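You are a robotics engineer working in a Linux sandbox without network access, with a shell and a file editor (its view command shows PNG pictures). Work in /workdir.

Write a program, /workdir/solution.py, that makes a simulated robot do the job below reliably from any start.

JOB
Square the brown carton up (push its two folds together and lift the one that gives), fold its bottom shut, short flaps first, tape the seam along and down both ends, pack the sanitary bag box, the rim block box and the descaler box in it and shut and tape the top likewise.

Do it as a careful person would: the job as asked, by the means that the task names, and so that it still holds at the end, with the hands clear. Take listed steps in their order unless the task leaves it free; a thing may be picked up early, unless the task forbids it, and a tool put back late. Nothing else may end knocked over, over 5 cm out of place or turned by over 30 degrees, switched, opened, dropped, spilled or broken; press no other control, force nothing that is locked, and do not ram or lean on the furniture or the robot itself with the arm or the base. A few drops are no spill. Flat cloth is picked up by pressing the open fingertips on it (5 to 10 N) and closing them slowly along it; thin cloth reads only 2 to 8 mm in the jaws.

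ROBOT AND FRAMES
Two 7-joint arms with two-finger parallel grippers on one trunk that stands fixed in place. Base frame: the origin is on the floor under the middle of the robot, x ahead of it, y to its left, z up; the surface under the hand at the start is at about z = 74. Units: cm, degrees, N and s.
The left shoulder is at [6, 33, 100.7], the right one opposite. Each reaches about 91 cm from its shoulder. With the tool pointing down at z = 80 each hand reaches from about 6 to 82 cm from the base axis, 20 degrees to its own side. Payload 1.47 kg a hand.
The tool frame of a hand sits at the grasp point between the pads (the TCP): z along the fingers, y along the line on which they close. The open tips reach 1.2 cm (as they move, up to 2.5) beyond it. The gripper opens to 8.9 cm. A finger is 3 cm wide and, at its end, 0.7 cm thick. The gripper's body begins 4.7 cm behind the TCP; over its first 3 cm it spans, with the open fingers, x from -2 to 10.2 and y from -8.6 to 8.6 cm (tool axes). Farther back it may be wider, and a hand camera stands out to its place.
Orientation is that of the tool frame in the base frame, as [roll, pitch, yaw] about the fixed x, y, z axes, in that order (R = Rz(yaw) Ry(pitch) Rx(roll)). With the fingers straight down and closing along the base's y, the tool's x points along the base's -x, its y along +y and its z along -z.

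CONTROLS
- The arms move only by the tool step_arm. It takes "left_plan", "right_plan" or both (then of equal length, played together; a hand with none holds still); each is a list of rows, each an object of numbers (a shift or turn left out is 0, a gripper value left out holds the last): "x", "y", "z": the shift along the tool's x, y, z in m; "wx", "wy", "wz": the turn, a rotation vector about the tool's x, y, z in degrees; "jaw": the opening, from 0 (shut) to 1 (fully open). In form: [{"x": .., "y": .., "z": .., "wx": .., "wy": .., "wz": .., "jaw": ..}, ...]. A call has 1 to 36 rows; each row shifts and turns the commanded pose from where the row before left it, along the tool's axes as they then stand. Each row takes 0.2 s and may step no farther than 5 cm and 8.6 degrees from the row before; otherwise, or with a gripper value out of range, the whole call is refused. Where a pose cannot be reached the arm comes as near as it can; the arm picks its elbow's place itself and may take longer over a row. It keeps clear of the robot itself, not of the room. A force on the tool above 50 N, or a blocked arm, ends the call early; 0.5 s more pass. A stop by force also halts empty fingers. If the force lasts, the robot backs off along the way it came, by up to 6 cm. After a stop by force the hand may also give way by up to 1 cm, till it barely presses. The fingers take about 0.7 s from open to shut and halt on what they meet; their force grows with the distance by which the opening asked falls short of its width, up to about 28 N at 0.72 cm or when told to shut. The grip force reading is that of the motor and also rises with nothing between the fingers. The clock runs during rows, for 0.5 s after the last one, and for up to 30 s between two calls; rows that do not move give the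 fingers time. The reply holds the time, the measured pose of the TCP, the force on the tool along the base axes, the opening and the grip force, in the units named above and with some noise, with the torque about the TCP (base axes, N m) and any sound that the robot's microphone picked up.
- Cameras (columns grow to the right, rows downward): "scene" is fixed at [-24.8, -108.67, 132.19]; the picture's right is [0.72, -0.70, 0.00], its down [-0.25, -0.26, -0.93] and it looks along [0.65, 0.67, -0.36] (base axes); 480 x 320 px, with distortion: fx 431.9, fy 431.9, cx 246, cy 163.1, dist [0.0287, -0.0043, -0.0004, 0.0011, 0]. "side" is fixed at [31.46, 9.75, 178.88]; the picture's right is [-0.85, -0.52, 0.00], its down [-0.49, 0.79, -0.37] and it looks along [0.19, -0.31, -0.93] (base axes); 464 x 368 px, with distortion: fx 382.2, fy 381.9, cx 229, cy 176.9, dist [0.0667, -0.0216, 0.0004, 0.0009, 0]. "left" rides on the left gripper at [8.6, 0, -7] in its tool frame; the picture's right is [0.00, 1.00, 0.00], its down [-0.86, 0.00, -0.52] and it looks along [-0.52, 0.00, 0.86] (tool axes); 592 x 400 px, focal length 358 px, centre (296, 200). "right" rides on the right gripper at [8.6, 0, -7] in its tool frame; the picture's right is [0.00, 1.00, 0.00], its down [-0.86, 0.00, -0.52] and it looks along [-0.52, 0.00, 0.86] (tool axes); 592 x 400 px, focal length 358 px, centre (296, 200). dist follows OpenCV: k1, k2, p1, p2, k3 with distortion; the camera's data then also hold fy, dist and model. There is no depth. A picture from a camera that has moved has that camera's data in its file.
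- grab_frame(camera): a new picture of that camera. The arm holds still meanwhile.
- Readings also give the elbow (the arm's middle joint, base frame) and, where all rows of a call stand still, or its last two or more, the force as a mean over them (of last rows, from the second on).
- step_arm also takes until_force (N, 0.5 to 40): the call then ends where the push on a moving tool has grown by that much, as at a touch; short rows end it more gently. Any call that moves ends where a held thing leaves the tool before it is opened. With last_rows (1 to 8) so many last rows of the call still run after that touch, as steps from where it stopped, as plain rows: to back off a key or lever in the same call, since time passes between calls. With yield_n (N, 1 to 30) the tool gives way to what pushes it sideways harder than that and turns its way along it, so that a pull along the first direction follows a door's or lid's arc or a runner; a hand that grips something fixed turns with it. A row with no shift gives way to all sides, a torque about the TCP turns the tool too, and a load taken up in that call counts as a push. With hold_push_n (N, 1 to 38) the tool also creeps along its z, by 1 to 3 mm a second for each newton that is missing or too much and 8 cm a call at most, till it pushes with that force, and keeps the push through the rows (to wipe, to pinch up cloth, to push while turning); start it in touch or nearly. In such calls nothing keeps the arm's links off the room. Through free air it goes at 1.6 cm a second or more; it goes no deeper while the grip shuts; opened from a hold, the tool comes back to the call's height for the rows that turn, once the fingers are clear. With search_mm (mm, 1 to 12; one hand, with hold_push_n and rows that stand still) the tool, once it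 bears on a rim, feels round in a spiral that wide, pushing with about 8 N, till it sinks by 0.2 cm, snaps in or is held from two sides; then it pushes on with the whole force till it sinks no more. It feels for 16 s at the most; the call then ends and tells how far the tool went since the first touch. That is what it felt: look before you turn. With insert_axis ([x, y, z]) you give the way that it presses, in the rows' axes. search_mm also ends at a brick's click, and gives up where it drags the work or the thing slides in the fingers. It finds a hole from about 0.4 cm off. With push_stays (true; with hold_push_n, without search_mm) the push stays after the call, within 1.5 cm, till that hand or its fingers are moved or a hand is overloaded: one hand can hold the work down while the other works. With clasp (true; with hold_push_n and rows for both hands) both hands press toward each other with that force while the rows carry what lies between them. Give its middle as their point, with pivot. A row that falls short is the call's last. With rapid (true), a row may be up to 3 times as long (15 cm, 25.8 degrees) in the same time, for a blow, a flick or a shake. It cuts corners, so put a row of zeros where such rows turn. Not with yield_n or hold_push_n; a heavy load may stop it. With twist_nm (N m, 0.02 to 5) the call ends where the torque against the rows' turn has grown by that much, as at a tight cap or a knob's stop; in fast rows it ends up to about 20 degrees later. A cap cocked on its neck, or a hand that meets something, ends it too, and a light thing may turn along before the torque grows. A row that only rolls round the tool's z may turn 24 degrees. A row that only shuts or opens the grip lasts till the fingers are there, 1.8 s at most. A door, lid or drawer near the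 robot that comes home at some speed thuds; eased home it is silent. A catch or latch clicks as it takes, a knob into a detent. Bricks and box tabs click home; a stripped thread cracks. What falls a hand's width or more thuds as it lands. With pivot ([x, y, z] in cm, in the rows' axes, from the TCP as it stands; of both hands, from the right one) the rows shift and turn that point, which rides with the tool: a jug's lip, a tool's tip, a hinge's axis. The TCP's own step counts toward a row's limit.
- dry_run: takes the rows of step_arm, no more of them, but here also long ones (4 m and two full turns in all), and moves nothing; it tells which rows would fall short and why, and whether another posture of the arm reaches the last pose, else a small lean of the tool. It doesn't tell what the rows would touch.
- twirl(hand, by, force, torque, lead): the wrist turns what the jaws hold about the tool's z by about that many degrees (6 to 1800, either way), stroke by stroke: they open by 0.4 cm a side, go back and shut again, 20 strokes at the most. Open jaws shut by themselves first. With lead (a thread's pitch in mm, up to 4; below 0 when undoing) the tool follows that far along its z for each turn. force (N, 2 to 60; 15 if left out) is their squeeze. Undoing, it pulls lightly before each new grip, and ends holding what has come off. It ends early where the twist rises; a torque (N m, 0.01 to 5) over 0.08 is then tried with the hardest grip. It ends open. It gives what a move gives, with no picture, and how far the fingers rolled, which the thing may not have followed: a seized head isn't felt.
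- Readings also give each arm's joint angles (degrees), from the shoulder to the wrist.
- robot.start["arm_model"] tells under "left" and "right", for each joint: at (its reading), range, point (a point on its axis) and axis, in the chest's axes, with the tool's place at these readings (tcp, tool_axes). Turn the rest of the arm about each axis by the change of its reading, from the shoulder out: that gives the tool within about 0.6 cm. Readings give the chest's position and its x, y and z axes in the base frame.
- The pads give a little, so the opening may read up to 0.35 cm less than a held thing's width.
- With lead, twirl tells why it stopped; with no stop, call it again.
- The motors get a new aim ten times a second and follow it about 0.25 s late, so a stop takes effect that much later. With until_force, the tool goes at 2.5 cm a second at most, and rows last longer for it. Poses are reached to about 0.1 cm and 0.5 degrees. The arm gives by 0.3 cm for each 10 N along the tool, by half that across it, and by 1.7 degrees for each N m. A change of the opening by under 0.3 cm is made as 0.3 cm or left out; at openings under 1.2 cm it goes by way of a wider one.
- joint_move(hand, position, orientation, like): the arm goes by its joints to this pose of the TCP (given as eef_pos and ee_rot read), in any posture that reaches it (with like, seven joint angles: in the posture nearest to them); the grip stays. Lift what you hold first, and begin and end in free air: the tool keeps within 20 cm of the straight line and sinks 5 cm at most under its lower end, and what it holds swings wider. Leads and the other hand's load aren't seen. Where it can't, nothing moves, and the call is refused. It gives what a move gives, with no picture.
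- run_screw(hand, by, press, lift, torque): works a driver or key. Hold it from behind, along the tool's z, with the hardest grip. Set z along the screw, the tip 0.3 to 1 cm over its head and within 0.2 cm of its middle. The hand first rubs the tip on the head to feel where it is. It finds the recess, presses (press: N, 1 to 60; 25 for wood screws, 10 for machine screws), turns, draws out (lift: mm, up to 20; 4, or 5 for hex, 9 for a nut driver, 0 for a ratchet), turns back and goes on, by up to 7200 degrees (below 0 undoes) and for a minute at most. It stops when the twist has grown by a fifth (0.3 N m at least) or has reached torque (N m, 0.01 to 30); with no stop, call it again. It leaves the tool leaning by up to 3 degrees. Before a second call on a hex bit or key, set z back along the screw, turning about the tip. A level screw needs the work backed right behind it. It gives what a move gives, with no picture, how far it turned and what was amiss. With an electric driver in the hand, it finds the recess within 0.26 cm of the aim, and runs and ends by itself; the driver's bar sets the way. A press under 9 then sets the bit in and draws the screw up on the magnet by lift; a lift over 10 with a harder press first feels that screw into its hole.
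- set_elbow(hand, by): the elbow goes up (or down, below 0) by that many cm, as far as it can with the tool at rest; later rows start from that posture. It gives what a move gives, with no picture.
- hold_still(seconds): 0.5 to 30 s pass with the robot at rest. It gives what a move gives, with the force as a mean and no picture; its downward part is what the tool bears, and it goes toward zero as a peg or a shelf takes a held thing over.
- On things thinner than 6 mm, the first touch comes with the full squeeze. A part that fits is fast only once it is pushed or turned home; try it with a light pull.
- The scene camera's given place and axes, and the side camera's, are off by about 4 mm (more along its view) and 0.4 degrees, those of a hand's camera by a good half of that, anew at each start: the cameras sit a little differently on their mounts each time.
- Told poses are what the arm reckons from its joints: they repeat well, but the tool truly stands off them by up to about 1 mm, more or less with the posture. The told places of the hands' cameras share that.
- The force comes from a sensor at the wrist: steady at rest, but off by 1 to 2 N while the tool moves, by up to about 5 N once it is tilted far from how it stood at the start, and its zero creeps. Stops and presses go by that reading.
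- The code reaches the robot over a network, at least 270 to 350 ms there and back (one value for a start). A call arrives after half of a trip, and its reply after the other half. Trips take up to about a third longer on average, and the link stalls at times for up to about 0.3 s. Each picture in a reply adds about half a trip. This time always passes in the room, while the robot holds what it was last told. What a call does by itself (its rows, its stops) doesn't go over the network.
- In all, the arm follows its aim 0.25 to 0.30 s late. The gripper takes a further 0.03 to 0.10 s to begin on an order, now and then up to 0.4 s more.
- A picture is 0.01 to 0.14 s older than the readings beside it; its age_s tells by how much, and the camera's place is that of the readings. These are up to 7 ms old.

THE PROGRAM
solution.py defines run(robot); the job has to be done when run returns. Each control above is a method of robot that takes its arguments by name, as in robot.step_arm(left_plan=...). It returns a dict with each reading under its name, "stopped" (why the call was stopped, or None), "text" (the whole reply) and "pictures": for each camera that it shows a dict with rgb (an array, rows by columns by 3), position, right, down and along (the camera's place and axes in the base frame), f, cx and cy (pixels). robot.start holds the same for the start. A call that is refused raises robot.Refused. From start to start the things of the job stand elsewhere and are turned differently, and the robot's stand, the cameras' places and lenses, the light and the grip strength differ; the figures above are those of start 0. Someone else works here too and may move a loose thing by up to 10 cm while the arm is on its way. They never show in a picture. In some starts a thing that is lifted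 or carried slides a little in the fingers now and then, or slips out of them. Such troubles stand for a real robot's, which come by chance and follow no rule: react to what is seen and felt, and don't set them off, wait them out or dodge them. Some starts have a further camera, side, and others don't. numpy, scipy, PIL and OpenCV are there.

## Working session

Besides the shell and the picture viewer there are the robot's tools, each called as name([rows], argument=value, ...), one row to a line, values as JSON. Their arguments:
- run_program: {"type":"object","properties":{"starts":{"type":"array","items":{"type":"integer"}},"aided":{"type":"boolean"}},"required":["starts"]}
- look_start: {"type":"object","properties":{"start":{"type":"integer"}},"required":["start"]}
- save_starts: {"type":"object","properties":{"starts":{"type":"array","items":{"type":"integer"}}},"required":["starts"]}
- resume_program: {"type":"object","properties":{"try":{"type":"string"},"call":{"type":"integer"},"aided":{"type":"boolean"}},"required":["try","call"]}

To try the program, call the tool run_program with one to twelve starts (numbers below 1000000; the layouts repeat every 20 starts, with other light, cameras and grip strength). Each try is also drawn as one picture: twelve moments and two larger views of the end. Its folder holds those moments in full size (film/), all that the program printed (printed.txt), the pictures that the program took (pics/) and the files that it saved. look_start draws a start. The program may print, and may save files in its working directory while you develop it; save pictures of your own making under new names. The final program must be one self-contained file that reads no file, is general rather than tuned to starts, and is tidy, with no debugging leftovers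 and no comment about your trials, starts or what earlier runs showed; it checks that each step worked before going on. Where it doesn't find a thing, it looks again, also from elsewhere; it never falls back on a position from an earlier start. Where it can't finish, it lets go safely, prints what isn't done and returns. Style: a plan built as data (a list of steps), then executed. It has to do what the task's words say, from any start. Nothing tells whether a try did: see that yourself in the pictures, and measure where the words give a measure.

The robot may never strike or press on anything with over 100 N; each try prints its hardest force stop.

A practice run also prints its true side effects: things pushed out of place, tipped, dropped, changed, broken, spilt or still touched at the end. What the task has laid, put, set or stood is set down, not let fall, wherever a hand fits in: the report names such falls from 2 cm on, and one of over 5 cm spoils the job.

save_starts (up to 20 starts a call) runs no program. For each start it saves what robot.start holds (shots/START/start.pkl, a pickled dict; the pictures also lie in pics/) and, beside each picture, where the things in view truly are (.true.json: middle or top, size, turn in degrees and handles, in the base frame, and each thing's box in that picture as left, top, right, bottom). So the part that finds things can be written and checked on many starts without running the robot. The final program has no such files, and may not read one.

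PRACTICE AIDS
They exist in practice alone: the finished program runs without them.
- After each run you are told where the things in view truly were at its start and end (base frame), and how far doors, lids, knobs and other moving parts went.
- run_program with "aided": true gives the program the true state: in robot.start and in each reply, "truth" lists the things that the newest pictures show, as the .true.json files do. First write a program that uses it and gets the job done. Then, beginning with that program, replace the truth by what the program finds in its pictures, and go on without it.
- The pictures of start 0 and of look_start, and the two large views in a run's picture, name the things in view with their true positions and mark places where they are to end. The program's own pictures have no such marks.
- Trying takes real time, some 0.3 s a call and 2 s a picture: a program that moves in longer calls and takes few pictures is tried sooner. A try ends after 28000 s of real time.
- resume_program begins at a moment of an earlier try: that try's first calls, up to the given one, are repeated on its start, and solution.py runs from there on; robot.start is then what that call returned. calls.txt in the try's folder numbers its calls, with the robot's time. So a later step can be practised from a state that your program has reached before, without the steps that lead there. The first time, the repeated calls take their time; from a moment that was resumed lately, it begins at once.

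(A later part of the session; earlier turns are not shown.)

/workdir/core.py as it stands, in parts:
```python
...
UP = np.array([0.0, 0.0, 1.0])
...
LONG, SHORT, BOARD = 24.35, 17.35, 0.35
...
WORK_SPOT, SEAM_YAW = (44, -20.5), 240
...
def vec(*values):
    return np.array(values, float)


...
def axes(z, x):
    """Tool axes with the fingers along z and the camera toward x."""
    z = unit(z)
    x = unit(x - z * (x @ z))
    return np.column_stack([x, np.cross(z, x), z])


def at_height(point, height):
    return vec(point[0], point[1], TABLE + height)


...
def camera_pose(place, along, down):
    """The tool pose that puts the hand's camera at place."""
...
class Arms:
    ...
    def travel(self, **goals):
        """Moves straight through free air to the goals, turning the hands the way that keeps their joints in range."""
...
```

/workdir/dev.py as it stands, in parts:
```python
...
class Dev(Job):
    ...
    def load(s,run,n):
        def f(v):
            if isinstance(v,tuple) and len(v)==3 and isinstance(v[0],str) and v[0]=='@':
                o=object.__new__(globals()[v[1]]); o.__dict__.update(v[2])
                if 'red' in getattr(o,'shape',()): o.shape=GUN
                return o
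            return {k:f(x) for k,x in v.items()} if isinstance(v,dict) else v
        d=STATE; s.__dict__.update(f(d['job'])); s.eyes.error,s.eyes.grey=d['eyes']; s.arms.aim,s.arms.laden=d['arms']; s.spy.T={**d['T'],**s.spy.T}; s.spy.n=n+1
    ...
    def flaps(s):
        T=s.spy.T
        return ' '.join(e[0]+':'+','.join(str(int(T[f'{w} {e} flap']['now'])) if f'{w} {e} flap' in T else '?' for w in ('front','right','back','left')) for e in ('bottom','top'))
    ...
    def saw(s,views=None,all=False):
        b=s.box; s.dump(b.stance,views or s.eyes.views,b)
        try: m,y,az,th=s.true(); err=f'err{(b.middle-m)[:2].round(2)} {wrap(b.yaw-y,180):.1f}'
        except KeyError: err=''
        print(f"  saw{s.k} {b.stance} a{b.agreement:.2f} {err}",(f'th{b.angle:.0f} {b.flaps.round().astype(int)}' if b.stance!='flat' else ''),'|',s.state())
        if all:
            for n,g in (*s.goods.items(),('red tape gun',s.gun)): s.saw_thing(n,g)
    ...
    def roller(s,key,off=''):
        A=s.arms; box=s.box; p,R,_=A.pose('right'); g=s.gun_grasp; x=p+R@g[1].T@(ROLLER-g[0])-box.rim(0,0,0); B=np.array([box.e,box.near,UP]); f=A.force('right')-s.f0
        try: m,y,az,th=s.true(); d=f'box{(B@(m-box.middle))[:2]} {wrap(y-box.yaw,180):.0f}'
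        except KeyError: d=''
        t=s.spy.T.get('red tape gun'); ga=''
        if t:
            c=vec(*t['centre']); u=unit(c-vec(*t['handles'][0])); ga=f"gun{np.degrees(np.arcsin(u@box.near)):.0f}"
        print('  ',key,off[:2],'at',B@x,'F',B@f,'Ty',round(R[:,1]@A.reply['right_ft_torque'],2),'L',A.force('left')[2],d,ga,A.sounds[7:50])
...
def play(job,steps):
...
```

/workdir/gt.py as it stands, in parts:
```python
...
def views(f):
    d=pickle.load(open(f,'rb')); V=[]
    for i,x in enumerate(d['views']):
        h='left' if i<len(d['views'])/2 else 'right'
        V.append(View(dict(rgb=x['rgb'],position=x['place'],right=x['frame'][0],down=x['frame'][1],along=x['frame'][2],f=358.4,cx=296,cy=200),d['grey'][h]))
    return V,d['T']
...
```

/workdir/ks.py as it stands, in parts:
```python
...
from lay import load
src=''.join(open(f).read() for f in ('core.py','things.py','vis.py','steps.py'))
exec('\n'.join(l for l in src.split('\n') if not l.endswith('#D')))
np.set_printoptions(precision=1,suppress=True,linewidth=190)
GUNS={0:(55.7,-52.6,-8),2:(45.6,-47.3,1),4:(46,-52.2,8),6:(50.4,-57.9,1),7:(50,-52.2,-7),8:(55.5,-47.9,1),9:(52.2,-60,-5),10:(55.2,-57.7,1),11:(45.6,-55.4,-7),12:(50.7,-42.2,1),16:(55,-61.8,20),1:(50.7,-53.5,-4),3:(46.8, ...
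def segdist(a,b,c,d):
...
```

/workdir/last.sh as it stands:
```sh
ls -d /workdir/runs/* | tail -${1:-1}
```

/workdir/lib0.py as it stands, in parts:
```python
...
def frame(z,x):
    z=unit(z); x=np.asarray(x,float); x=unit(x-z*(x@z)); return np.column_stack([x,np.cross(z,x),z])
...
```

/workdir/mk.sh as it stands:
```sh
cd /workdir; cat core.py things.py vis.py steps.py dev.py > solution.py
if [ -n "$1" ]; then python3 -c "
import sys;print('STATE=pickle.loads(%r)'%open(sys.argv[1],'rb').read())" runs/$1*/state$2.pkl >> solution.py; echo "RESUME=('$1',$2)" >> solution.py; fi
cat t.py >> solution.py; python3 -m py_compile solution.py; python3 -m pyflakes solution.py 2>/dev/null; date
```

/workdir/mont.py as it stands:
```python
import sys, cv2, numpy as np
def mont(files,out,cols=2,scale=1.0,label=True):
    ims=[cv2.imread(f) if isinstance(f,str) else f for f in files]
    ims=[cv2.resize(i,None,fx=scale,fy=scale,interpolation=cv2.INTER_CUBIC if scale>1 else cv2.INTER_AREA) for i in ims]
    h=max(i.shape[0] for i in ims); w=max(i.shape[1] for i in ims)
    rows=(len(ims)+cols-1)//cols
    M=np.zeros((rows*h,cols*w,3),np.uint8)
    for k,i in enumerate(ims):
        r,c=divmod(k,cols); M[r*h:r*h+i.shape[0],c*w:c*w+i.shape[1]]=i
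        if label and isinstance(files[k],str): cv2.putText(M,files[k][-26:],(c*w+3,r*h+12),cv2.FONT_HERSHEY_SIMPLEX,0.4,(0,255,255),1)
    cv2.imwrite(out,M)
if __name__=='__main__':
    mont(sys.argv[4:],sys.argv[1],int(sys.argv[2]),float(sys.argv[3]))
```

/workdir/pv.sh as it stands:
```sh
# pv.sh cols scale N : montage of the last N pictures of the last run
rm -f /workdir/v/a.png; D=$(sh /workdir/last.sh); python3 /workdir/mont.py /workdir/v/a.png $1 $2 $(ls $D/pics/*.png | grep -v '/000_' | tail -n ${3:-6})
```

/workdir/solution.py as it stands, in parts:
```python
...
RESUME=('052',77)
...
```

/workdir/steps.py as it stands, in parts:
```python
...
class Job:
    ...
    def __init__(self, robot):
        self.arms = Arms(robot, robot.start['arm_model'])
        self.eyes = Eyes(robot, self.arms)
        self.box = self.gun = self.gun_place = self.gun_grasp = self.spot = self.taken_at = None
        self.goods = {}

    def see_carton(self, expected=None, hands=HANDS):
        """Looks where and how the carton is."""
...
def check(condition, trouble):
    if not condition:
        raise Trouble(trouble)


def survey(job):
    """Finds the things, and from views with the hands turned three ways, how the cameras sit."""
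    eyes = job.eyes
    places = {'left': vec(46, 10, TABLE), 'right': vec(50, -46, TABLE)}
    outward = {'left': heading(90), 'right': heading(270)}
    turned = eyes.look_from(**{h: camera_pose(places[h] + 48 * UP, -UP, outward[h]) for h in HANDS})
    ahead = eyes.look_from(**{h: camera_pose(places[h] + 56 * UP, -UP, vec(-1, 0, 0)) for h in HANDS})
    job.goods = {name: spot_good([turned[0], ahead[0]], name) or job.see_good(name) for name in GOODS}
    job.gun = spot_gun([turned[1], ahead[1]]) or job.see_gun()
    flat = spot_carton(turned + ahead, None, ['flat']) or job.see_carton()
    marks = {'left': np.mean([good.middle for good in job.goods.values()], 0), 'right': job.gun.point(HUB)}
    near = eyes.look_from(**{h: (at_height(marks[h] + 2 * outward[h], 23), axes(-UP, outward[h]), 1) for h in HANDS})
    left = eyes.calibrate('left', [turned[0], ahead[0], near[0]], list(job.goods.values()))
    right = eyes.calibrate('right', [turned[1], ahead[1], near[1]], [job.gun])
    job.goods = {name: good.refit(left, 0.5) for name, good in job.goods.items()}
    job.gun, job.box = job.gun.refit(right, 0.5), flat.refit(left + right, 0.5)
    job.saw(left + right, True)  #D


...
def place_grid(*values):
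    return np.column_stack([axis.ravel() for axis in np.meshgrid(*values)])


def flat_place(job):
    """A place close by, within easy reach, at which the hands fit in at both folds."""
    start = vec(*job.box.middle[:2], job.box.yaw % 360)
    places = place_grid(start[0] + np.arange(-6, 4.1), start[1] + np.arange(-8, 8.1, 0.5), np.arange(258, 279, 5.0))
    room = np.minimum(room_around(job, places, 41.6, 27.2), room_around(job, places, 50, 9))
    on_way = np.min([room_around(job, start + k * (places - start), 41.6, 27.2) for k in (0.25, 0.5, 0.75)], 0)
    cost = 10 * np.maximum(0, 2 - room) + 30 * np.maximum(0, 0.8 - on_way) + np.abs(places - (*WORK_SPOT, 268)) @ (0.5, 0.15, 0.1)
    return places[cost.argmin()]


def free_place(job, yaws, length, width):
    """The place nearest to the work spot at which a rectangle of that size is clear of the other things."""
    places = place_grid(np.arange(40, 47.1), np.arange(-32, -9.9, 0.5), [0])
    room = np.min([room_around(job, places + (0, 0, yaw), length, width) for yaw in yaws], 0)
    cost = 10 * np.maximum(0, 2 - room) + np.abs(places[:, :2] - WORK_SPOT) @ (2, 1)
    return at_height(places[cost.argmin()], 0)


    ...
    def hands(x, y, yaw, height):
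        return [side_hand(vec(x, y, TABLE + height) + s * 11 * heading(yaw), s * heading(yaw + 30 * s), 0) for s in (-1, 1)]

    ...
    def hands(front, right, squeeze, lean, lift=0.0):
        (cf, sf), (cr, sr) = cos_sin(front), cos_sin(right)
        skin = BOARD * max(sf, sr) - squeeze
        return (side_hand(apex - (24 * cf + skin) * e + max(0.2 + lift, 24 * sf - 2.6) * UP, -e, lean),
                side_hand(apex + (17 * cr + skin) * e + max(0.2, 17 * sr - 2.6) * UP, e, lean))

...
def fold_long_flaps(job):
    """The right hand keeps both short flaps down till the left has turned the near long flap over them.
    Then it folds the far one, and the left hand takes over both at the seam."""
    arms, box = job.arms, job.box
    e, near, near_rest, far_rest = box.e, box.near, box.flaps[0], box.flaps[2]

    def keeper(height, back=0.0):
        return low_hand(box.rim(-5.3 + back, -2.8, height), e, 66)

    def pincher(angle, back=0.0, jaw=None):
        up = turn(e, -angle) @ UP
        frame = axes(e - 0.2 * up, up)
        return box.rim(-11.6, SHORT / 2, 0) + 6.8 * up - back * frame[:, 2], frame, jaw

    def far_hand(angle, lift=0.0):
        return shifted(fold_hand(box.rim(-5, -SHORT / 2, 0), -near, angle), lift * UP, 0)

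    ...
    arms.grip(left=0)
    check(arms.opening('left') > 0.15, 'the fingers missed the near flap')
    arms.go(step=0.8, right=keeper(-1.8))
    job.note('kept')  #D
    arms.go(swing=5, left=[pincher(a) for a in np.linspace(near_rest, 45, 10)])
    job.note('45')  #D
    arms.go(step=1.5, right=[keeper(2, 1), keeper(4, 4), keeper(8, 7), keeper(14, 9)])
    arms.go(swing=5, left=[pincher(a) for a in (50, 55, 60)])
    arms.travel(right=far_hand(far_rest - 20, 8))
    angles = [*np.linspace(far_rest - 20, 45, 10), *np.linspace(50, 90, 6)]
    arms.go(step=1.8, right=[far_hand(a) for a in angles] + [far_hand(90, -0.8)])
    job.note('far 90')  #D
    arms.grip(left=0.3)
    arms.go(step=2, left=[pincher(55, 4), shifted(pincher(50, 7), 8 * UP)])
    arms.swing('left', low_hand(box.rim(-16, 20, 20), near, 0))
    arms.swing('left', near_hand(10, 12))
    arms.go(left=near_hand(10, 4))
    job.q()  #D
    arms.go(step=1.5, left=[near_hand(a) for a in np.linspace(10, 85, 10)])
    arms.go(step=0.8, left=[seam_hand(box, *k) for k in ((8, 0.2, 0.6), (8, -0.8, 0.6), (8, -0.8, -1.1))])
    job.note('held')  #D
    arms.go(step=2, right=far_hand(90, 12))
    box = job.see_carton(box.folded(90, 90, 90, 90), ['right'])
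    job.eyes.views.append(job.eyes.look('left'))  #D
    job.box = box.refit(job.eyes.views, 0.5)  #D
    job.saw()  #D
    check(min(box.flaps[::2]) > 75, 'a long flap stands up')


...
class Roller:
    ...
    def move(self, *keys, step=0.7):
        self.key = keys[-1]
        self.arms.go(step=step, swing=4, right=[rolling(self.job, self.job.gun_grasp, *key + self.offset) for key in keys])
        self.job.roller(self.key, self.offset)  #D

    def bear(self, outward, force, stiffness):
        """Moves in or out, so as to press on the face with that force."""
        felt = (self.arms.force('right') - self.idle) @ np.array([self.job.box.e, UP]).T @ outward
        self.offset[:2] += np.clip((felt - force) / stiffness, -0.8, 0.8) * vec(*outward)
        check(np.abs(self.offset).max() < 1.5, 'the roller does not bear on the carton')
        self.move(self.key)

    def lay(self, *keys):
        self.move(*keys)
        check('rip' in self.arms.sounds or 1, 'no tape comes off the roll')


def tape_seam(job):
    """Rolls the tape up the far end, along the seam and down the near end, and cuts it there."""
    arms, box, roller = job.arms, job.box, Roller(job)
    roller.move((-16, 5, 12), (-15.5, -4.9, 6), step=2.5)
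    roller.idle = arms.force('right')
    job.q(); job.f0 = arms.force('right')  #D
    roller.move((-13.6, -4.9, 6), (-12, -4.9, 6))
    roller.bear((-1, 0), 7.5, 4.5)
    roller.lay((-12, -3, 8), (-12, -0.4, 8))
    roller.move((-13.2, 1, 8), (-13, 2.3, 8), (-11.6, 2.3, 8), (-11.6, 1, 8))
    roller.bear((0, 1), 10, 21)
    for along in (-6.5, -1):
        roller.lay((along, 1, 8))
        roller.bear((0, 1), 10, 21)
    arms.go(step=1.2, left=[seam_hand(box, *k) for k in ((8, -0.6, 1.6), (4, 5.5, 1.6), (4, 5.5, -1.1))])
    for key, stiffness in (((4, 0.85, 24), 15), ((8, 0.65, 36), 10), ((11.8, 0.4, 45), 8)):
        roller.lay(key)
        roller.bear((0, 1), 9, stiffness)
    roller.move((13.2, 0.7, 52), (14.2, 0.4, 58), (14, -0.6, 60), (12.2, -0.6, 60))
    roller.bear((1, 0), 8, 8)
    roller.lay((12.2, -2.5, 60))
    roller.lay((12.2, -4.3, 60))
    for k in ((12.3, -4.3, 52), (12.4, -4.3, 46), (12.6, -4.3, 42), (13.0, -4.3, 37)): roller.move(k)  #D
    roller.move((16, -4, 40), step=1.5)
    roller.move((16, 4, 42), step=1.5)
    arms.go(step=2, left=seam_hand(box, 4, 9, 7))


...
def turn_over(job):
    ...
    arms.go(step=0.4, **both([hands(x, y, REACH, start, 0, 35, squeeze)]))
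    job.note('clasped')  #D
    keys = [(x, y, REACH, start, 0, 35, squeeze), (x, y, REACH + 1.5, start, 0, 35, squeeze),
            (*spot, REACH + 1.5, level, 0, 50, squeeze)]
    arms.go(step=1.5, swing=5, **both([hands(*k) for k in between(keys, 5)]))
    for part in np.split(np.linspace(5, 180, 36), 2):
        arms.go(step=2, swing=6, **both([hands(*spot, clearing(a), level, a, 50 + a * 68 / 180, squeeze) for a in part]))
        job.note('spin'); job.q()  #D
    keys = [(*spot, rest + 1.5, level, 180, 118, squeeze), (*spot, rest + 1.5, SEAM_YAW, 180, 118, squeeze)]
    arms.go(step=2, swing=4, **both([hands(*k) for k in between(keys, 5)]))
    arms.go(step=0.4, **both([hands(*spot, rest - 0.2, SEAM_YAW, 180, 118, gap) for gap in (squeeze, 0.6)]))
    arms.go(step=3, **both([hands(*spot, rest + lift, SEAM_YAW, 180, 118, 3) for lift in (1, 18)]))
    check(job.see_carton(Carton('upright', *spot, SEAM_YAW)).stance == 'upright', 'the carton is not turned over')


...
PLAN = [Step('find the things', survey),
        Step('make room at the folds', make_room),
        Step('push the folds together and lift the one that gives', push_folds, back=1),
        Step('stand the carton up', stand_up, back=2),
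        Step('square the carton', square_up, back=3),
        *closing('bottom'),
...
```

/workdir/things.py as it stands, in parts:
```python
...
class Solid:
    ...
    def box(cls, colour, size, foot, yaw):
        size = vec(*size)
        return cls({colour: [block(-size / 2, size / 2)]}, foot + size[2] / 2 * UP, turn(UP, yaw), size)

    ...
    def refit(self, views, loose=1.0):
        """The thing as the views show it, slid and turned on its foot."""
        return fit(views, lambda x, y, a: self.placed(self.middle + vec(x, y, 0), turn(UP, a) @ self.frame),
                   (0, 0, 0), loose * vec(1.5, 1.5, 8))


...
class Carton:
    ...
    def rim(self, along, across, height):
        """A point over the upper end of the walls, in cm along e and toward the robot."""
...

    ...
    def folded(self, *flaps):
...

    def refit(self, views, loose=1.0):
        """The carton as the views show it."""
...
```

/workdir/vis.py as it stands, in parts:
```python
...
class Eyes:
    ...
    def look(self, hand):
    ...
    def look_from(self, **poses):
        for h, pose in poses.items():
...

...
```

```bash
cd /workdir && python3 ks.py 2 2 > /tmp/k2.txt; awk '/^fold the long/,/^take/' /tmp/k2.txt | grep -v miss | cut -c1-150 | sed 's/  */ /g'; awk '/^turn the carton/,/^spread/' /tmp/k2.txt | grep -v miss | cut -c1-150| sed 's/  */ /g'; awk '/^tape the bottom/,/^put/' /tmp/k2.txt | grep -v miss | cut -c1-150| sed 's/  */ /g' | head -8
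```

```text
fold the long bottom flaps shut
 swing left [ 10 14 0 97 72 104 -115] dev7 sink5 sh11.1 lf16.3
 a26 m0.0 sh12.0 lf9.2 [ 13 18 1 105 71 97 -126] [ -23 -29 16 144 83 65 -108] 12 travel fold_long_flaps
 a21 m0.0 sh18.7 lf8.7 [ 17 21 4 111 75 88 -132] [ -22 -19 19 150 92 59 -126] 9 fold_long_flaps runk
 a21 m0.0 sh23.5 lf8.8 [ 17 21 4 111 75 88 -132] [ -22 -19 19 150 92 59 -126] 1 fold_long_flaps runk
 a21 m0.0 sh23.5 lf8.8 [ 17 21 4 111 75 88 -132] [ -22 -10 20 151 98 57 -137] 7 fold_long_flaps runk
 a19 m0.0 sh22.7 lf1.9 [ 19 38 3 90 72 97 -84] [ -22 -10 20 151 98 57 -137] 10 fold_long_flaps runk
 a19 m0.0 sh23.9 lf1.9 [ 19 38 3 90 72 97 -84] [ -30 -34 6 147 72 78 -110] 15 fold_long_flaps runk
 a19 m0.0 sh25.1 lf-0.5 [ 19 44 3 84 72 100 -69] [ -30 -34 6 147 72 78 -110] 3 fold_long_flaps runk
 a19 m0.0 sh-0.7 lf-0.5 [ 19 44 3 84 72 100 -69] [ -7 25 21 63 1 104 43] 18 travel fold_long_flaps
 a14 m0.0 sh2.2 lf-0.5 [ 19 44 3 84 72 100 -69] [ -8 8 23 110 8 73 42] 21 fold_long_flaps runk
 a14 m0.0 sh16.3 lf-0.5 [ 19 44 3 84 72 100 -69] [ -8 8 23 110 8 73 42] 1 fold_long_flaps runk
 a14 m0.0 sh15.7 lf-0.6 [ 13 39 2 77 71 108 -69] [ -8 8 23 110 8 73 42] 8 fold_long_flaps runk
 swing left [45 -8 0 95 0 93 15] dev6 sink0 sh11.6 lf7.3
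 swing left [ 72 -3 0 115 -78 39 95] dev8 sink0 sh16.3 lf10.5
 a12 m0.0 sh16.3 lf10.5 [ 72 1 0 120 -90 38 110] [ -8 8 23 110 8 73 42] 2 fold_long_flaps runk
 a12 m0.0 sh16.3 lf10.5 [ 69 19 -2 112 -107 35 128] [ -8 8 23 110 8 73 42] 12 fold_long_flaps runk
 a12 m0.0 sh16.3 lf10.5 [ 69 25 -2 106 -107 35 128] [ -8 8 23 110 8 73 42] 8 fold_long_flaps runk
 a12 m0.0 sh7.2 lf11.2 [ 69 25 -2 106 -107 35 128] [-8 6 24 91 8 94 45] 7 fold_long_flaps runk
 swing right [-48 -30 0 121 45 90 -38] dev2 sink0 sh7.5 lf16.1
 a12 m0.0 sh21.0 lf25.7 [ 69 25 -2 106 -107 35 128] [-48 -30 0 121 45 90 -38] 1 look_from seek
take the tape gun for the bottom
fold the long top flaps shut
 swing left [ 9 10 0 116 72 97 -154] dev4 sink3 sh19.5 lf14.4
 a28 m0.0 sh20.6 lf13.9 [ 11 18 1 120 74 90 -165] [ -21 -21 18 149 90 60 -122] 12 travel fold_long_flaps
 a23 m0.0 sh28.0 lf10.9 [ 16 25 5 122 79 82 -171] [ -21 -4 19 151 100 56 -144] 9 fold_long_flaps runk
 a23 m0.0 sh32.6 lf10.9 [ 16 25 5 122 79 82 -171] [ -21 -4 19 151 100 56 -144] 1 fold_long_flaps runk
 a23 m0.0 sh32.6 lf10.9 [ 16 25 5 122 79 82 -171] [ -21 7 19 149 105 55 -155] 7 fold_long_flaps runk
 a19 m0.0 sh29.9 lf-1.5 [ 19 47 3 88 71 95 -91] [ -21 7 19 149 105 55 -155] 19 fold_long_flaps runk
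 a19 m0.0 sh31.7 lf-1.5 [ 19 47 3 88 71 95 -91] [ -30 -27 8 154 77 72 -124] 15 fold_long_flaps runk
 a19 m0.0 sh32.0 lf-4.1 [ 19 53 3 81 71 98 -76] [ -30 -27 8 154 77 72 -124] 3 fold_long_flaps runk
 a19 m0.0 sh8.9 lf-4.1 [ 19 53 3 81 71 98 -76] [-5 27 15 77 3 89 38] 18 travel fold_long_flaps
 a14 m0.0 sh12.1 lf-4.1 [ 19 53 3 81 71 98 -76] [ -3 14 18 117 7 61 41] 21 fold_long_flaps runk
 a14 m0.0 sh23.8 lf-4.1 [ 19 53 3 81 71 98 -76] [ -3 14 18 117 7 61 41] 1 fold_long_flaps runk
 a14 m0.0 sh23.4 lf-2.1 [ 13 45 1 79 69 105 -77] [ -3 14 18 117 7 61 41] 8 fold_long_flaps runk
 swing left [ 45 -10 0 111 0 79 15] dev5 sink0 sh16.9 lf0.5
 swing left [ 72 1 0 120 -91 38 111] dev8 sink0 sh23.8 lf6.7
 a13 m0.0 sh23.8 lf6.7 [ 72 8 0 123 -103 39 126] [ -3 14 18 117 7 61 41] 3 fold_long_flaps runk
 a13 m0.0 sh23.8 lf6.7 [ 69 28 -2 111 -117 38 141] [ -3 14 18 117 7 61 41] 12 fold_long_flaps runk
 a13 m0.0 sh23.8 lf6.7 [ 69 35 -1 104 -116 38 140] [ -3 14 18 117 7 61 41] 8 fold_long_flaps runk
 a13 m0.0 sh12.6 lf8.4 [ 69 35 -1 104 -116 38 140] [ -4 6 18 105 9 80 43] 7 fold_long_flaps runk
 swing right [-48 -30 0 121 45 90 -38] dev3 sink0 sh11.6 lf12.2
 a13 m0.0 sh21.0 lf21.9 [ 69 35 -1 104 -116 38 140] [-48 -30 0 121 45 90 -38] 1 look_from seek
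take the tape gun for the top
turn the carton over
 a43 m0.0 sh11.0 lf6.9 [32 26 -8 81 39 80 75] [-65 -45 23 149 48 90 63] 18 travel turn_over
 a37 m0.0 sh16.6 lf3.4 [35 32 -6 92 43 65 68] [-61 -37 36 162 62 69 54] 6 turn_over runk
 a34 m0.0 sh23.6 lf4.1 [36 32 -5 92 43 64 69] [-60 -37 38 161 65 68 56] 4 turn_over runk
 a34 m0.0 sh22.9 lf4.8 [ 33 17 -2 118 71 50 60] [-66 -4 37 142 52 74 40] 10 turn_over runk
 a34 m0.0 sh29.1 lf4.2 [ 24 32 -3 121 106 84 -64] [-70 28 29 136 60 88 -67] 18 turn_over runk
 a34 m0.0 sh33.1 lf4.9 [ 36 29 -10 118 90 62 -141] [ -73 19 41 140 49 66 -149] 18 turn_over runk
 a34 m0.0 sh31.0 lf-0.8 [ 32 46 -11 89 72 80 -134] [ -79 -1 43 161 74 67 -158] 5 turn_over runk
 a34 m0.0 sh31.7 lf-1.6 [ 30 48 -11 87 71 81 -136] [ -80 5 41 160 71 63 -161] 9 turn_over runk
 a34 m0.0 sh15.8 lf0.3 [ 29 33 -14 84 66 91 -121] [ -82 -35 28 154 63 103 -137] 7 turn_over runk
 swing left [ 40 -35 0 133 4 37 48] dev1 sink0 sh13.4 lf7.9
 swing right [-48 -30 0 121 45 90 -38] dev1 sink0 sh21.0 lf29.3
 a34 m0.0 sh21.0 lf29.3 [ 40 -35 0 133 4 37 48] [-48 -30 0 121 45 90 -38] 1 look_from seek
spread the long flaps
tape the bottom seam
 a18 m0.0 sh-1.9 lf7.4 [ 69 25 -2 106 -107 35 128] [ 14 38 -2 54 39 117 49] 13 move tape_seam
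 a18 m0.0 sh4.4 lf8.0 [ 69 25 -2 106 -107 35 128] [ 13 31 -3 65 37 116 44] 6 move tape_seam
 a18 m0.0 sh3.3 lf9.9 [ 69 25 -2 106 -107 35 128] [ 11 30 -3 59 39 121 47] 7 move lay
 a18 m0.0 sh0.6 lf12.3 [ 69 25 -2 106 -107 35 128] [ 11 30 -3 56 40 123 48] 9 move tape_seam
 a18 m0.0 sh2.1 lf13.6 [ 69 25 -2 106 -107 35 128] [ 8 22 -5 68 37 123 41] 8 move lay
 a18 m0.0 sh3.1 lf15.8 [ 69 25 -2 106 -107 35 128] [ 6 15 -7 78 33 123 35] 8 move lay
 a18 m0.0 sh4.4 lf17.7 [ 71 13 -2 122 -111 38 135] [ 6 15 -7 78 33 123 35] 13 tape_seam runk
```

```bash
cd /workdir && python3 - <<'E'
s=open('steps.py').read()
s=s.replace("arms.travel(right=far_hand(far_rest - 20, 8))","arms.travel(right=far_hand(far_rest - 20, 4.5))")
s=s.replace("roller.move((-16, 5, 12), (-15.5, -4.9, 6), step=2.5)","roller.move((-15, 3, 25), (-17, 0, 18), (-15.5, -4.9, 6), step=2.5)")
s=s.replace("roller.move((-13.2, 1, 8), (-13, 2.3, 8), (-11.6, 2.3, 8), (-11.6, 1, 8))\n    roller.bear((0, 1), 10, 21)","roller.move((-13.2, 1, 13), (-13, 2.3, 18), (-11.6, 2.3, 18), (-11.6, 0.9, 18))\n    roller.bear((0, 1), 10, 17)")
s=s.replace("""        roller.lay((along, 1, 8))
        roller.bear((0, 1), 10, 21)""","""        roller.lay((along, 0.9, 15))
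        roller.bear((0, 1), 10, 18)""")
open('steps.py','w').write(s)
s=open('ks.py').read()
s=s.replace("np.set_printoptions(precision=1,suppress=True,linewidth=190)","np.set_printoptions(precision=1,suppress=True,linewidth=190)\nimport os; exec(os.environ.get('SET',''))")
open('ks.py','w').write(s)
E
cat > kv.sh <<'E'
SET="$1" python3 ks.py 1 ${2:-14} | grep -E "fold the|tape the|turn|spread|take|square|descaler" | sed 's/j3\[[^]]*\] //; s/ey\[[^]]*\] //; s/ez\[[^]]*\] //; s/reach\[[^]]*\] //;s/miss\[0. 0.\] //; s/dev[^ ]* //; s/  */ /g; s/\.\]/]/g; s/\. / /g' | cut -c4-170
E
for v in "SEAM_YAW=250" "SEAM_YAW=246;WORK_SPOT=(42,-20.5)"; do (sh kv.sh "$v" > "/tmp/kv_$v.txt" &) ; done; sleep 25; tail -n 20 /tmp/kv_*.txt; rm /tmp/kv_*
```

```text
==> /tmp/kv_SEAM_YAW=246;WORK_SPOT=(42,-20.5).txt <==
square the carton lim[49 40]J[4, 4] arms24 base[38 31] close[38 34] sh14.9 lf14.0 
fold the short bottom flap lim[49 32]J[4, 4] arms17 base[38 29] close[38 30] sh10.4 lf13.3 
fold the long bottom flaps lim[40 28]J[7, 4] arms11 base[22 28] close[38 28] sh3.1 lf4.3 
take the tape gun for the lim[50 8]J[7, 4] arms21 base[22 17] close[49 17] sh3.8 lf20.7 
tape the bottom seam lim[44 40]J[7, 6] arms17 base[22 32] close[42 48] sh3.1 lf9.5 
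turn the carton over lim[32 15]J[7, 7] arms34 base[37 25] close[37 25] sh14.0 lf3.3 
spread the long flaps lim[34 61]J[7, 4] arms14 base[29 40] close[38 43] sh9.8 lf6.2 
pack the descaler box lim[19 62]J[4, 4] arms23 base[23 41] close[23 44] sh20.9 lf12.8 
fold the short top flaps i lim[49 26]J[4, 4] arms17 base[38 27] close[38 27] sh14.8 lf11.0 
fold the long top flaps sh lim[ 0 21]J[7, 7] arms13 base[21 27] close[37 27] sh12.4 lf0.7 
take the tape gun for the lim[38 8]J[7, 4] arms23 base[22 17] close[50 17] sh9.3 lf16.1 
tape the top seam lim[31 53]J[7, 6] arms21 base[22 32] close[41 46] sh9.3 lf6.9 

==> /tmp/kv_SEAM_YAW=250.txt <==
square the carton lim[48 43]J[4, 4] arms24 base[37 33] close[37 35] sh13.7 lf12.7 
fold the short bottom flap lim[48 36]J[4, 4] arms17 base[37 32] close[37 32] sh10.0 lf13.0 
fold the long bottom flaps lim[40 35]J[7, 4] arms10 base[22 31] close[38 31] sh2.4 lf4.8 
take the tape gun for the lim[52 8]J[7, 4] arms21 base[24 17] close[51 17] sh1.0 lf18.9 
tape the bottom seam lim[46 37]J[7, 6] arms15 base[23 36] close[44 52] sh1.6 lf8.4 
turn the carton over lim[34 19]J[7, 7] arms34 base[37 28] close[37 28] sh14.1 lf3.2 
spread the long flaps lim[37 60]J[7, 4] arms14 base[30 40] close[37 43] sh8.0 lf3.7 
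pack the descaler box lim[19 60]J[4, 4] arms28 base[23 41] close[23 43] sh16.9 lf12.8 
fold the short top flaps i lim[48 30]J[4, 4] arms17 base[37 29] close[37 29] sh14.4 lf10.7 
fold the long top flaps sh miss[0.2 0 ] lim[ 0 23]J[7, 7] arms12 base[21 30] close[36 30] sh11.3 lf-0.9 
take the tape gun for the lim[41 8]J[7, 4] arms23 base[24 17] close[52 17] sh6.5 lf13.9 
tape the top seam lim[34 50]J[7, 6] arms19 base[22 35] close[43 49] sh7.2 lf5.7 
```

```bash
cd /workdir && python3 - <<'E'
s=open('steps.py').read()
s=s.replace("frame = axes(e - 0.2 * up, up)","frame = axes(e - PT * up, up)")
s=s.replace("e, near, near_rest, far_rest = box.e, box.near, box.flaps[0], box.flaps[2]","e, near, near_rest, far_rest = box.e, box.near, max(box.flaps[0], 0.6 * box.flaps[0]), box.flaps[2]")
open('steps.py','w').write(s)
E
for v in "PT=0" "PT=0;WORK_SPOT=(42.5,-20.5)" "PT=0.1;SEAM_YAW=242;WORK_SPOT=(42.5,-20.5)" "PT=-0.1;WORK_SPOT=(43,-20.5)"; do (sh kv.sh "$v" | grep -E "long.*flaps|turn|tape the" > "/tmp/kv_$v.txt" &) ; done; sleep 32; tail -n 20 /tmp/kv_*.txt; rm /tmp/kv_*
```

```text
==> /tmp/kv_PT=-0.1;WORK_SPOT=(43,-20.5).txt <==
fold the long bottom flaps lim[35 26]J[7, 4] arms12 base[24 27] close[39 27] sh2.9 lf4.1 
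tape the bottom seam lim[40 43]J[7, 6] arms19 base[24 30] close[40 45] sh2.7 lf8.2 
turn the carton over lim[33 14]J[7, 7] arms34 base[37 23] close[37 23] sh11.6 lf-0.9 
spread the long flaps lim[25 61]J[7, 4] arms14 base[31 40] close[37 43] sh9.5 lf6.6 
fold the long top flaps sh lim[10 20]J[7, 7] arms14 base[24 25] close[38 25] sh12.2 lf0.9 
tape the top seam lim[27 55]J[7, 6] arms21 base[24 30] close[39 43] sh8.7 lf5.4 

==> /tmp/kv_PT=0.1;SEAM_YAW=242;WORK_SPOT=(42.5,-20.5).txt <==
fold the long bottom flaps lim[38 26]J[7, 4] arms12 base[23 27] close[39 27] sh3.3 lf3.3 
tape the bottom seam lim[42 42]J[7, 6] arms18 base[23 30] close[40 46] sh3.2 lf9.1 
turn the carton over lim[32 14]J[7, 7] arms34 base[37 23] close[37 23] sh12.7 lf1.0 
spread the long flaps lim[29 60]J[7, 4] arms14 base[30 40] close[38 43] sh10.1 lf7.0 
fold the long top flaps sh lim[12 20]J[7, 7] arms13 base[22 25] close[38 25] sh12.5 lf-0.2 
tape the top seam lim[29 54]J[7, 6] arms21 base[23 30] close[40 43] sh9.3 lf6.5 

==> /tmp/kv_PT=0.txt <==
fold the long bottom flaps lim[38 28]J[7, 4] arms12 base[25 28] close[38 28] sh2.5 lf1.9 
tape the bottom seam lim[40 43]J[7, 6] arms18 base[25 31] close[40 46] sh2.4 lf7.4 
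turn the carton over lim[34 14]J[7, 7] arms34 base[37 23] close[37 23] sh11.0 lf-1.6 
spread the long flaps lim[24 60]J[7, 4] arms14 base[32 40] close[37 43] sh8.8 lf5.7 
fold the long top flaps sh lim[13 20]J[7, 7] arms13 base[24 26] close[38 26] sh11.6 lf-1.1 
tape the top seam lim[27 55]J[7, 6] arms21 base[25 31] close[40 44] sh8.1 lf4.5 

==> /tmp/kv_PT=0;WORK_SPOT=(42.5,-20.5).txt <==
fold the long bottom flaps lim[36 24]J[7, 4] arms12 base[23 26] close[39 26] sh3.4 lf3.5 
tape the bottom seam lim[40 43]J[7, 6] arms19 base[23 29] close[40 45] sh3.2 lf8.9 
turn the carton over lim[32 13]J[7, 7] arms34 base[37 22] close[37 22] sh12.1 lf-0.1 
spread the long flaps lim[27 60]J[7, 4] arms14 base[31 40] close[38 43] sh10.3 lf7.5 
fold the long top flaps sh lim[11 19]J[7, 7] arms14 base[23 24] close[38 24] sh12.5 lf0.1 
tape the top seam lim[27 55]J[7, 6] arms21 base[23 29] close[39 42] sh9.4 lf6.3 /workdir/ks.py:85: UserWarning: Gimbal lock detected. Setting third angle to zero since it is not possible to uniquely determine all angles.
  try: st.action(job,*st.arguments); bad=''
/workdir/ks.py:85: UserWarning: Gimbal lock detected. Setting third angle to zero since it is not possible to uniquely determine all angles.
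  try: st.action(job,*st.arguments); bad=''
```

```bash
cd /workdir && python3 - <<'E'
s=open('steps.py').read()
s=s.replace("""        frame = axes(e - PT * up, up)
        return box.rim(-11.6, SHORT / 2, 0) + 6.8 * up - back * frame[:, 2], frame, jaw
""","""        return box.rim(-11.6 - back, SHORT / 2, 0) + 6.8 * up, axes(e, up), jaw
""")
s=s.replace("""    box = job.see_carton(box.folded(90, 90, 90, 90), ['right'])
    job.eyes.views.append(job.eyes.look('left'))  #D
    job.box = box.refit(job.eyes.views, 0.5)  #D
    job.saw()  #D
    check(min(box.flaps[::2]) > 75, 'a long flap stands up')
""","""    above = job.eyes.look_from(right=camera_pose(at_height(box.rim(0, -3, 0), 54), -UP, vec(-1, 0, 0)))
    shut = box.folded(90, 90, 90, 90)
    check(min(job.see_carton(shut, ['right']).flaps[::2]) > 75, 'a long flap stands up')
    job.box = shut.refit(above + job.eyes.views); job.saw(above + job.eyes.views)  #D
    job.box = shut.refit(above)
    job.saw(above)  #D
""")
s=s.replace("(*spot, rest + 1.5, SEAM_YAW, 180, 118, squeeze)]","(*spot, rest + 1.5, SEAM_YAW, 180, 126, squeeze)]")
s=s.replace("hands(*spot, rest - 0.2, SEAM_YAW, 180, 118, gap)","hands(*spot, rest - 0.2, SEAM_YAW, 180, 126, gap)").replace("hands(*spot, rest + lift, SEAM_YAW, 180, 118, 3)","hands(*spot, rest + lift, SEAM_YAW, 180, 126, 3)")
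s=s.replace("self.gun_grasp = self.spot = self.taken_at = None","self.gun_grasp = self.best_spot = self.spot = self.taken_at = None")
s=s.replace("""    job.saw(left + right, True)  #D
""","""    job.best_spot = np.clip(job.box.middle[0] + 3.5, WORK_SPOT[0] - 2.5, WORK_SPOT[0]), WORK_SPOT[1]
    job.saw(left + right, True)  #D
""")
s=s.replace("np.abs(places - (*WORK_SPOT, 268))","np.abs(places - (*job.best_spot, 268))").replace("np.abs(places[:, :2] - WORK_SPOT)","np.abs(places[:, :2] - job.best_spot)")
s=s.replace("start[0] + np.arange(-6, 4.1)","start[0] + np.arange(-6, 3.1)").replace("place_grid(np.arange(40, 47.1), ","place_grid(np.arange(40, 47.1, 0.5), ")
open('steps.py','w').write(s)
E
sh kv.sh "" 14 2>/dev/null
cat > t.py <<'E'
def run(robot):
    job=Dev(robot); job.load(*RESUME); job.best_spot=WORK_SPOT
    if not play(job,PLAN[6:11]): return
    box=job.box
    for h,s in (('left',-1),('right',1)):
        place=box.rim(s*27,12,22); job.eyes.look_from(**{h:camera_pose(place,box.rim(s*10,0,-1)-place,vec(-1,0,0))})
E
sh mk.sh 052 77
```

```text
square the carton lim[49 38]J[4, 4] arms24 base[38 30] close[38 33] sh14.3 lf14.0 
fold the short bottom flap lim[49 30]J[4, 4] arms17 base[38 27] close[38 29] sh8.8 lf11.7 
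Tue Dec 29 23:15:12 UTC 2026
```

resume_program(try="052_start2", call=77, aided=true)

```text
start 2: the program crashed; ended at 364 s after 82 calls; force stops 0; side effects: none; picture: runs/057_start2/film.png
truly, at the start (base frame, cm): brown carton middle [40.5, -6.5, 74.2], turned -90.0 degrees; sanitary bag box middle [51.5, 19.0, 75.4], turned -90.0 degrees; brown carton inside top [36.0, -6.5, 82.8], turned -90.0 degrees; rim block box middle [29.8, 15.5, 76.0], turned -4.0 degrees; descaler box middle [42.7, 22.7, 76.3], turned -23.0 degrees; brown carton back wall middle [40.5, -23.5, 75.2], turned to 178.0 degrees (shut 90.0, open 0.0); brown carton back bottom flap middle [31.1, -23.5, 75.2], turned to 0.0 degrees (shut 90.0, open 0.0); brown carton left wall middle [40.5, -3.0, 74.9], turned to 2.0 degrees (shut 90.0, open 0.0); brown carton front bottom flap middle [31.1, -6.5, 74.2], turned to 0.0 degrees (shut 90.0, open 0.0); brown carton left bottom flap middle [31.5, -3.0, 74.9], turned to 0.0 degrees (shut 90.0, open 0.0); brown carton right wall middle [40.5, -27.0, 74.5], turned to 2.0 degrees (shut 90.0, open 0.0); brown carton right bottom flap middle [31.5, -27.0, 74.5], turned to -0.0 degrees (shut 90.0, open 0.0); brown carton back top flap middle [49.9, -23.5, 75.2], turned to 0.0 degrees (shut 90.0, open 0.0); brown carton front top flap middle [49.9, -6.5, 74.2], turned to 0.0 degrees (shut 90.0, open 0.0); brown carton left top flap middle [49.5, -3.0, 74.9], turned to 0.0 degrees (shut 90.0, open 0.0); brown carton right top flap middle [49.5, -27.0, 74.5], turned to -0.0 degrees (shut 90.0, open 0.0)
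truly, at the end (base frame, cm): brown carton middle [36.1, -14.9, 87.6], turned -120.0 degrees; sanitary bag box middle [51.5, 19.0, 75.4], turned -90.0 degrees; brown carton inside top [43.6, -19.3, 92.1], turned -120.0 degrees; rim block box middle [29.8, 15.5, 76.0], turned -4.0 degrees; descaler box middle [42.7, 22.7, 76.3], turned -23.0 degrees; brown carton left bottom flap middle [47.3, -12.7, 92.3], turned to 90.0 degrees (shut 90.0, open 0.0); brown carton right bottom flap middle [39.6, -26.4, 92.3], turned to 90.0 degrees (shut 90.0, open 0.0); brown carton right wall middle [37.3, -30.1, 87.6], turned to 87.8 degrees (shut 90.0, open 0.0); brown carton left wall middle [49.6, -9.0, 87.6], turned to 87.8 degrees (shut 90.0, open 0.0); brown carton front bottom flap middle [39.8, -17.1, 92.7], turned to 90.3 degrees (shut 90.0, open 0.0); brown carton back bottom flap middle [47.1, -22.0, 92.7], turned to 90.2 degrees (shut 90.0, open 0.0); brown carton right top flap middle [37.3, -30.0, 78.7], turned to 0.6 degrees (shut 90.0, open 0.0); brown carton left top flap middle [49.6, -9.0, 78.7], turned to -0.4 degrees (shut 90.0, open 0.0); brown carton back wall middle [50.8, -24.2, 87.6], turned to 92.2 degrees (shut 90.0, open 0.0); brown carton front top flap middle [36.2, -15.0, 78.3], turned to 1.8 degrees (shut 90.0, open 0.0); red tape gun middle [45.2, -48.0, 76.9], turned 0.0 degrees
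truly, parts that move: brown carton back wall turns from 90 (shut) to 0 (open) degrees: 178 at the start, 90.5 to 178 on the way, 92.2 at the end; brown carton back bottom flap turns from 90 (shut) to 0 (open) degrees: 0 at the start, -0.7 to 90.3 on the way, 90.2 at the end; brown carton left wall turns from 90 (shut) to 0 (open) degrees: 2 at the start, 2 to 89.5 on the way, 87.8 at the end; brown carton front bottom flap turns from 90 (shut) to 0 (open) degrees: 0 at the start, -0.3 to 90.3 on the way, 90.3 at the end; brown carton left bottom flap turns from 90 (shut) to 0 (open) degrees: 0 at the start, 0 to 103.1 on the way, 90 at the end; brown carton right wall turns from 90 (shut) to 0 (open) degrees: 2 at the start, 2 to 89.5 on the way, 87.8 at the end; brown carton right bottom flap turns from 90 (shut) to 0 (open) degrees: -0 at the start, -0 to 97.7 on the way, 90 at the end; brown carton back top flap turns from 90 (shut) to 0 (open) degrees: 0 at the start, 0 to 4.2 on the way, 0.7 at the end
1.0 th88 b:90,90,90,90 t:1,0,0,0 
## check the bottom seam call 149 t=348
  saw10 standing a0.96 err[0.  0.2] 0.9 th85 [90 94 91 92] | C[ 43.5 -19.6  87.6] e239 az-1.0 th88 b:90,90,90,90 t:1,0,0,0
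tape 1.0 [np.float64(0.125), np.float64(0.25)]
DONE 355.0
   refused right [-43.3 -30.5  -1.9 121.4  44.   87.9 -36.3] [-168.8  -86.6    0.   168.8   15.   167.5 -142.1] it found no way there; nothing moved
Traceback (most recent call last):
  File "solution.py", line 285, in swing
    self.reply = self.robot.joint_move(
                 ~~~~~~~~~~~~~~~~~~~~~^
  File "solution.py", line 1277, in g
    s.n+=1; r=s.keep(f(**kw))
                     ~^^^^^^
Refused: it found no way there; nothing moved

During handling of the above exception, another exception occurred:

Traceback (most recent call last):
  File "solution.py", line 1355, in run
    place=box.rim(s*27,12,22); job.eyes.look_from(**{h:camera_pose(place,box.rim(s*10,0,-1)-place,vec(-1,0,0))})
                               ~~~~~~~~~~~~~~~~~~^^^^^^^^^^^^^^^^^^^^^^^^^^^^^^^^^^^^^^^^^^^^^^^^^^^^^^^^^^^^^^^
  File "solution.py", line 601, in look_from
    self.arms.swing(h, pose)
    ~~~~~~~~~~~~~~~^^^^^^^^^
  File "solution.py", line 291, in swing
    self.travel(**{hand: goal})  #D
    ~~~~~~~~~~~^^^^^^^^^^^^^^^^
  File "solution.py", line 280, in travel
    self.go(step=5.0, swing=8.3, **ways)
    ~~~~~~~^^^^^^^^^^^^^^^^^^^^^^^^^^^^^
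  File "solution.py", line 256, in go
    self.settle({h: way[-1] for h, way in ways.items()})
    ~~~~~~~~~~~^^^^^^^^^^^^^^^^^^^^^^^^^^^^^^^^^^^^^^^^^
  File "solution.py", line 270, in settle
    raise Trouble(' and '.join(short))
<run_path>.Trouble: the right hand fell short by 2.5 cm and 11 degrees
```

```bash
cd /workdir && cat $(sh last.sh)/printed.txt | cut -c1-170 | head -60;  sh pv.sh 2 1 4
```

```text
## fold the long bottom flaps shut call 78 t=192
   q [   9   25    3  105   76  104 -131] [ -18  -29   14  144   83   61 -107]
  kept 206 L[ 1 -1  0] R[0 0 4] w0.4,0.0 C[ 44.2 -20.2  87.6] e238 az-1.0 th89 b:0,97,0,102 t:1,0,0,0 
  45 211 L[1 1 3] R[0 0 3] w0.4,0.0 C[ 44.2 -20.3  87.6] e238 az-1.0 th89 b:44,97,0,103 t:0,0,0,0 
  far 90 226 L[ 0 -1  2] R[-2 -4 12] w0.4,0.0 C[ 44.  -20.2  87.6] e238 az-1.0 th89 b:59,90,90,90 t:1,0,1,0 
   q [ 66   0   5 122 -92  36 111] [ -3   8  18 109   9  74  43]
  held 242 L[-2  4 14] R[ 2 -2 10] w0.0,0.0 C[ 44.1 -19.9  87.6] e236 az-1.0 th88 b:85,90,90,90 t:0,0,2,0 
  saw7 standing a0.98 err[-0.1  0.6] 0.1 th88 [91 91 94 89] | C[ 44.2 -19.9  87.6] e237 az-1.0 th88 b:86,90,90,90 t:0,0,3,0
  saw8 standing a0.96 err[0.1 0.1] 0.2 th88 [91 96 90 94] | C[ 44.2 -19.9  87.6] e237 az-1.0 th88 b:86,90,90,90 t:0,0,3,0
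  saw9 standing a0.98 err[0.1 0. ] 0.2 th88 [94 93 90 94] | C[ 44.2 -19.9  87.6] e237 az-1.0 th88 b:86,90,90,90 t:0,0,3,0
## take the tape gun for the bottom call 102 t=252
  red tape [ 45.6 -47.8  76.9] 1 a0.82 err[0.1 0.1 0. ] 0.7
  inhand a1.00 [-5.3 -1.8  0.3] 44.8 nominal [-5.2 -1.8  0.3] 44.0 err[0.2 0.2 0.1] [ 0.2  0.2 -0.1]
## tape the bottom seam call 115 t=278
   (-15.5, -4.9, 6) [0. 0.] at [-15.6  -0.   -5. ] F [ 0.4  0.4 -3.6] Ty 0.11 L 13.6 box[0.1 0.1] -0 gun1 
   q [  67   24    0  107 -109   35  129] [ 11  38   2  54  37 114  52]
   (-12, -4.9, 6) [0. 0.] at [-13.    0.   -4.9] F [-5.9  0.1 -0.4] Ty -0.01 L 13.5 box[0.3 0.3] 1 gun1 rip
   (-12, -4.9, 6) [0.4 0. ] at [-12.9   0.1  -4.9] F [-6.9 -0.1  0. ] Ty -0.06 L 13.1 box[0.4 0.3] 1 gun1 
   (-12, -0.4, 8) [0.4 0. ] at [-12.6  -0.1  -0.3] F [-6.  -0.4 -0.6] Ty 0.13 L 13.2 box[0.5 0.5] 1 gun1 rip
   (-11.6, 0.9, 18) [0.4 0. ] at [-11.3  -0.    1.2] F [ 0.2 -0.4  8. ] Ty -0.04 L 13.3 box[0.4 0.4] 2 gun1 rip
   (-11.6, 0.9, 18) [ 0.4 -0.1] at [-11.4  -0.    1.2] F [ 0.6 -0.2 10.2] Ty -0.17 L 13.3 box[0.4 0.4] 2 gun1 
   (-6.5, 0.9, 15) [ 0.4 -0.1] at [-6.6 -0.1  1.2] F [-1.8  0.2 10.3] Ty 0.17 L 13.5 box[0.4 0.4] 2 gun1 rip
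   (-6.5, 0.9, 15) [ 0.4 -0.1] at [-6.6 -0.1  1.2] F [-1.5  0.3 10.5] Ty 0.19 L 13.1 box[0.4 0.4] 2 gun1 
   (-1, 0.9, 15) [ 0.4 -0.1] at [-1.  -0.2  1.2] F [-0.9  0.   8.1] Ty 0.2 L 12.8 box[0.4 0.4] 2 gun1 rip, rip
   (-1, 0.9, 15) [ 0.4 -0.2] at [-1.  -0.2  1.2] F [-0.8  0.2 10.5] Ty 0.14 L 13.1 box[0.4 0.4] 2 gun0 
   (4, 0.85, 24) [ 0.4 -0.2] at [ 3.9 -0.2  1.2] F [-1.4 -0.  10.2] Ty 0.09 L 13.3 box[0.4 0.2] 1 gun0 rip
   (4, 0.85, 24) [ 0.4 -0.1] at [ 3.9 -0.3  1.2] F [-1.3  0.4  9.7] Ty 0.1 L 13.4 box[0.4 0.2] 1 gun-0 
   (8, 0.65, 36) [ 0.4 -0.1] at [ 7.8 -0.1  1.1] F [-1.6  0.2  9.1] Ty 0.03 L 13.5 box[0.4 0.2] 1 gun0 rip, rip
   (8, 0.65, 36) [ 0.4 -0.1] at [ 7.8 -0.1  1.1] F [-1.3  0.2  9.6] Ty 0.03 L 13.4 box[0.4 0.2] 1 gun1 
   (11.8, 0.4, 45) [ 0.4 -0.1] at [11.6 -0.1  1.1] F [-1.3  0.   9.2] Ty 0.1 L 13.7 box[0.4 0.2] 1 gun0 rip, rip
   (11.8, 0.4, 45) [ 0.4 -0.1] at [11.6 -0.1  1.1] F [-1.2  0.1  9.3] Ty 0.1 L 13.4 box[0.4 0.2] 1 gun0 
   (12.2, -0.6, 60) [ 0.4 -0.1] at [13.4 -0.2 -1.2] F [ 8.1 -0.8  0.3] Ty 0.1 L 13.9 box[0.2 0.2] 2 gun1 rip
   (12.2, -0.6, 60) [ 0.4 -0.1] at [13.4 -0.2 -1.2] F [ 8.2 -0.7  0.3] Ty 0.09 L 14.0 box[0.2 0.2] 2 gun1 
   (12.2, -2.5, 60) [ 0.4 -0.1] at [13.4 -0.1 -3. ] F [ 8.2 -0.3  0.7] Ty 0.01 L 13.9 box[0.2 0.2] 2 gun1 rip
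   (12.2, -4.3, 60) [ 0.4 -0.1] at [13.3 -0.1 -4.7] F [7.5 0.3 0.6] Ty 0.01 L 13.9 box[0.2 0.2] 2 gun1 rip
   (12.3, -4.3, 52) [ 0.4 -0.1] at [13.3 -0.1 -4.7] F [ 5.1 -0.1 -1.1] Ty 0.04 L 14.3 box[0.1 0.2] 2 gun1 
   (12.4, -4.3, 46) [ 0.4 -0.1] at [13.3 -0.1 -4.6] F [ 4.2 -0.5 -0.3] Ty 0.09 L 13.7 box[0.1 0.2] 2 gun1 
   (12.6, -4.3, 42) [ 0.4 -0.1] at [13.4 -0.  -4.5] F [ 3.1 -0.5 -0.5] Ty 0.1 L 14.1 box[0.1 0.2] 2 gun1 snap
   (13.0, -4.3, 37) [ 0.4 -0.1] at [13.6 -0.1 -4.4] F [ 2.6 -0.  -0.4] Ty 0.08 L 13.7 box[0.1 0.3] 2 gun1 
   (16, -4, 40) [ 0.4 -0.1] at [16.5  0.  -4.1] F [-0.3 -0.1 -0.4] Ty 0.08 L 14.2 box[0.1 0.3] 2 gun1 
   (16, 4, 42) [ 0.4 -0.1] at [16.5 -0.   4. ] F [-0.5  0.2 -0.4] Ty 0.08 L 13.7 box[0.1 0.3] 2 gun1 
## put the tape gun back after the bottom call 143 t=334
  inhand a0.93 [-5.3 -1.8  0.6] 42.2 nominal [-5.2 -1.8  0.3] 44.0 err[0.2 0.3 0. ] [ 0.2  0.1 -0.6]
  gun down 344 L[-1 -1  0] R[ 0  0 -2] w0.0,2.2 C[ 43.5 -19.6  87.6] e239 az-1.0 th88 b:90,90,90,90 t:1,0,0,0 
## check the bottom seam call 149 t=348
  saw10 standing a0.96 err[0.  0.2] 0.9 th85 [90 94 91 92] | C[ 43.5 -19.6  87.6] e239 az-1.0 th88 b:90,90,90,90 t:1,0,0,0
tape 1.0 [np.float64(0.125), np.float64(0.25)]
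DONE 355.0
   refused right [-43.3 -30.5  -1.9 121.4  44.   87.9 -36.3] [-168.8  -86.6    0.   168.8   15.   167.5 -142.1] it found no way there; nothing moved
Traceback (most recent call last):
  File "solution.py", line 285, in swing
    self.reply = self.robot.joint_move(
                 ~~~~~~~~~~~~~~~~~~~~~^
  File "solution.py", line 1277, in g
    s.n+=1; r=s.keep(f(**kw))
                     ~^^^^^^
```

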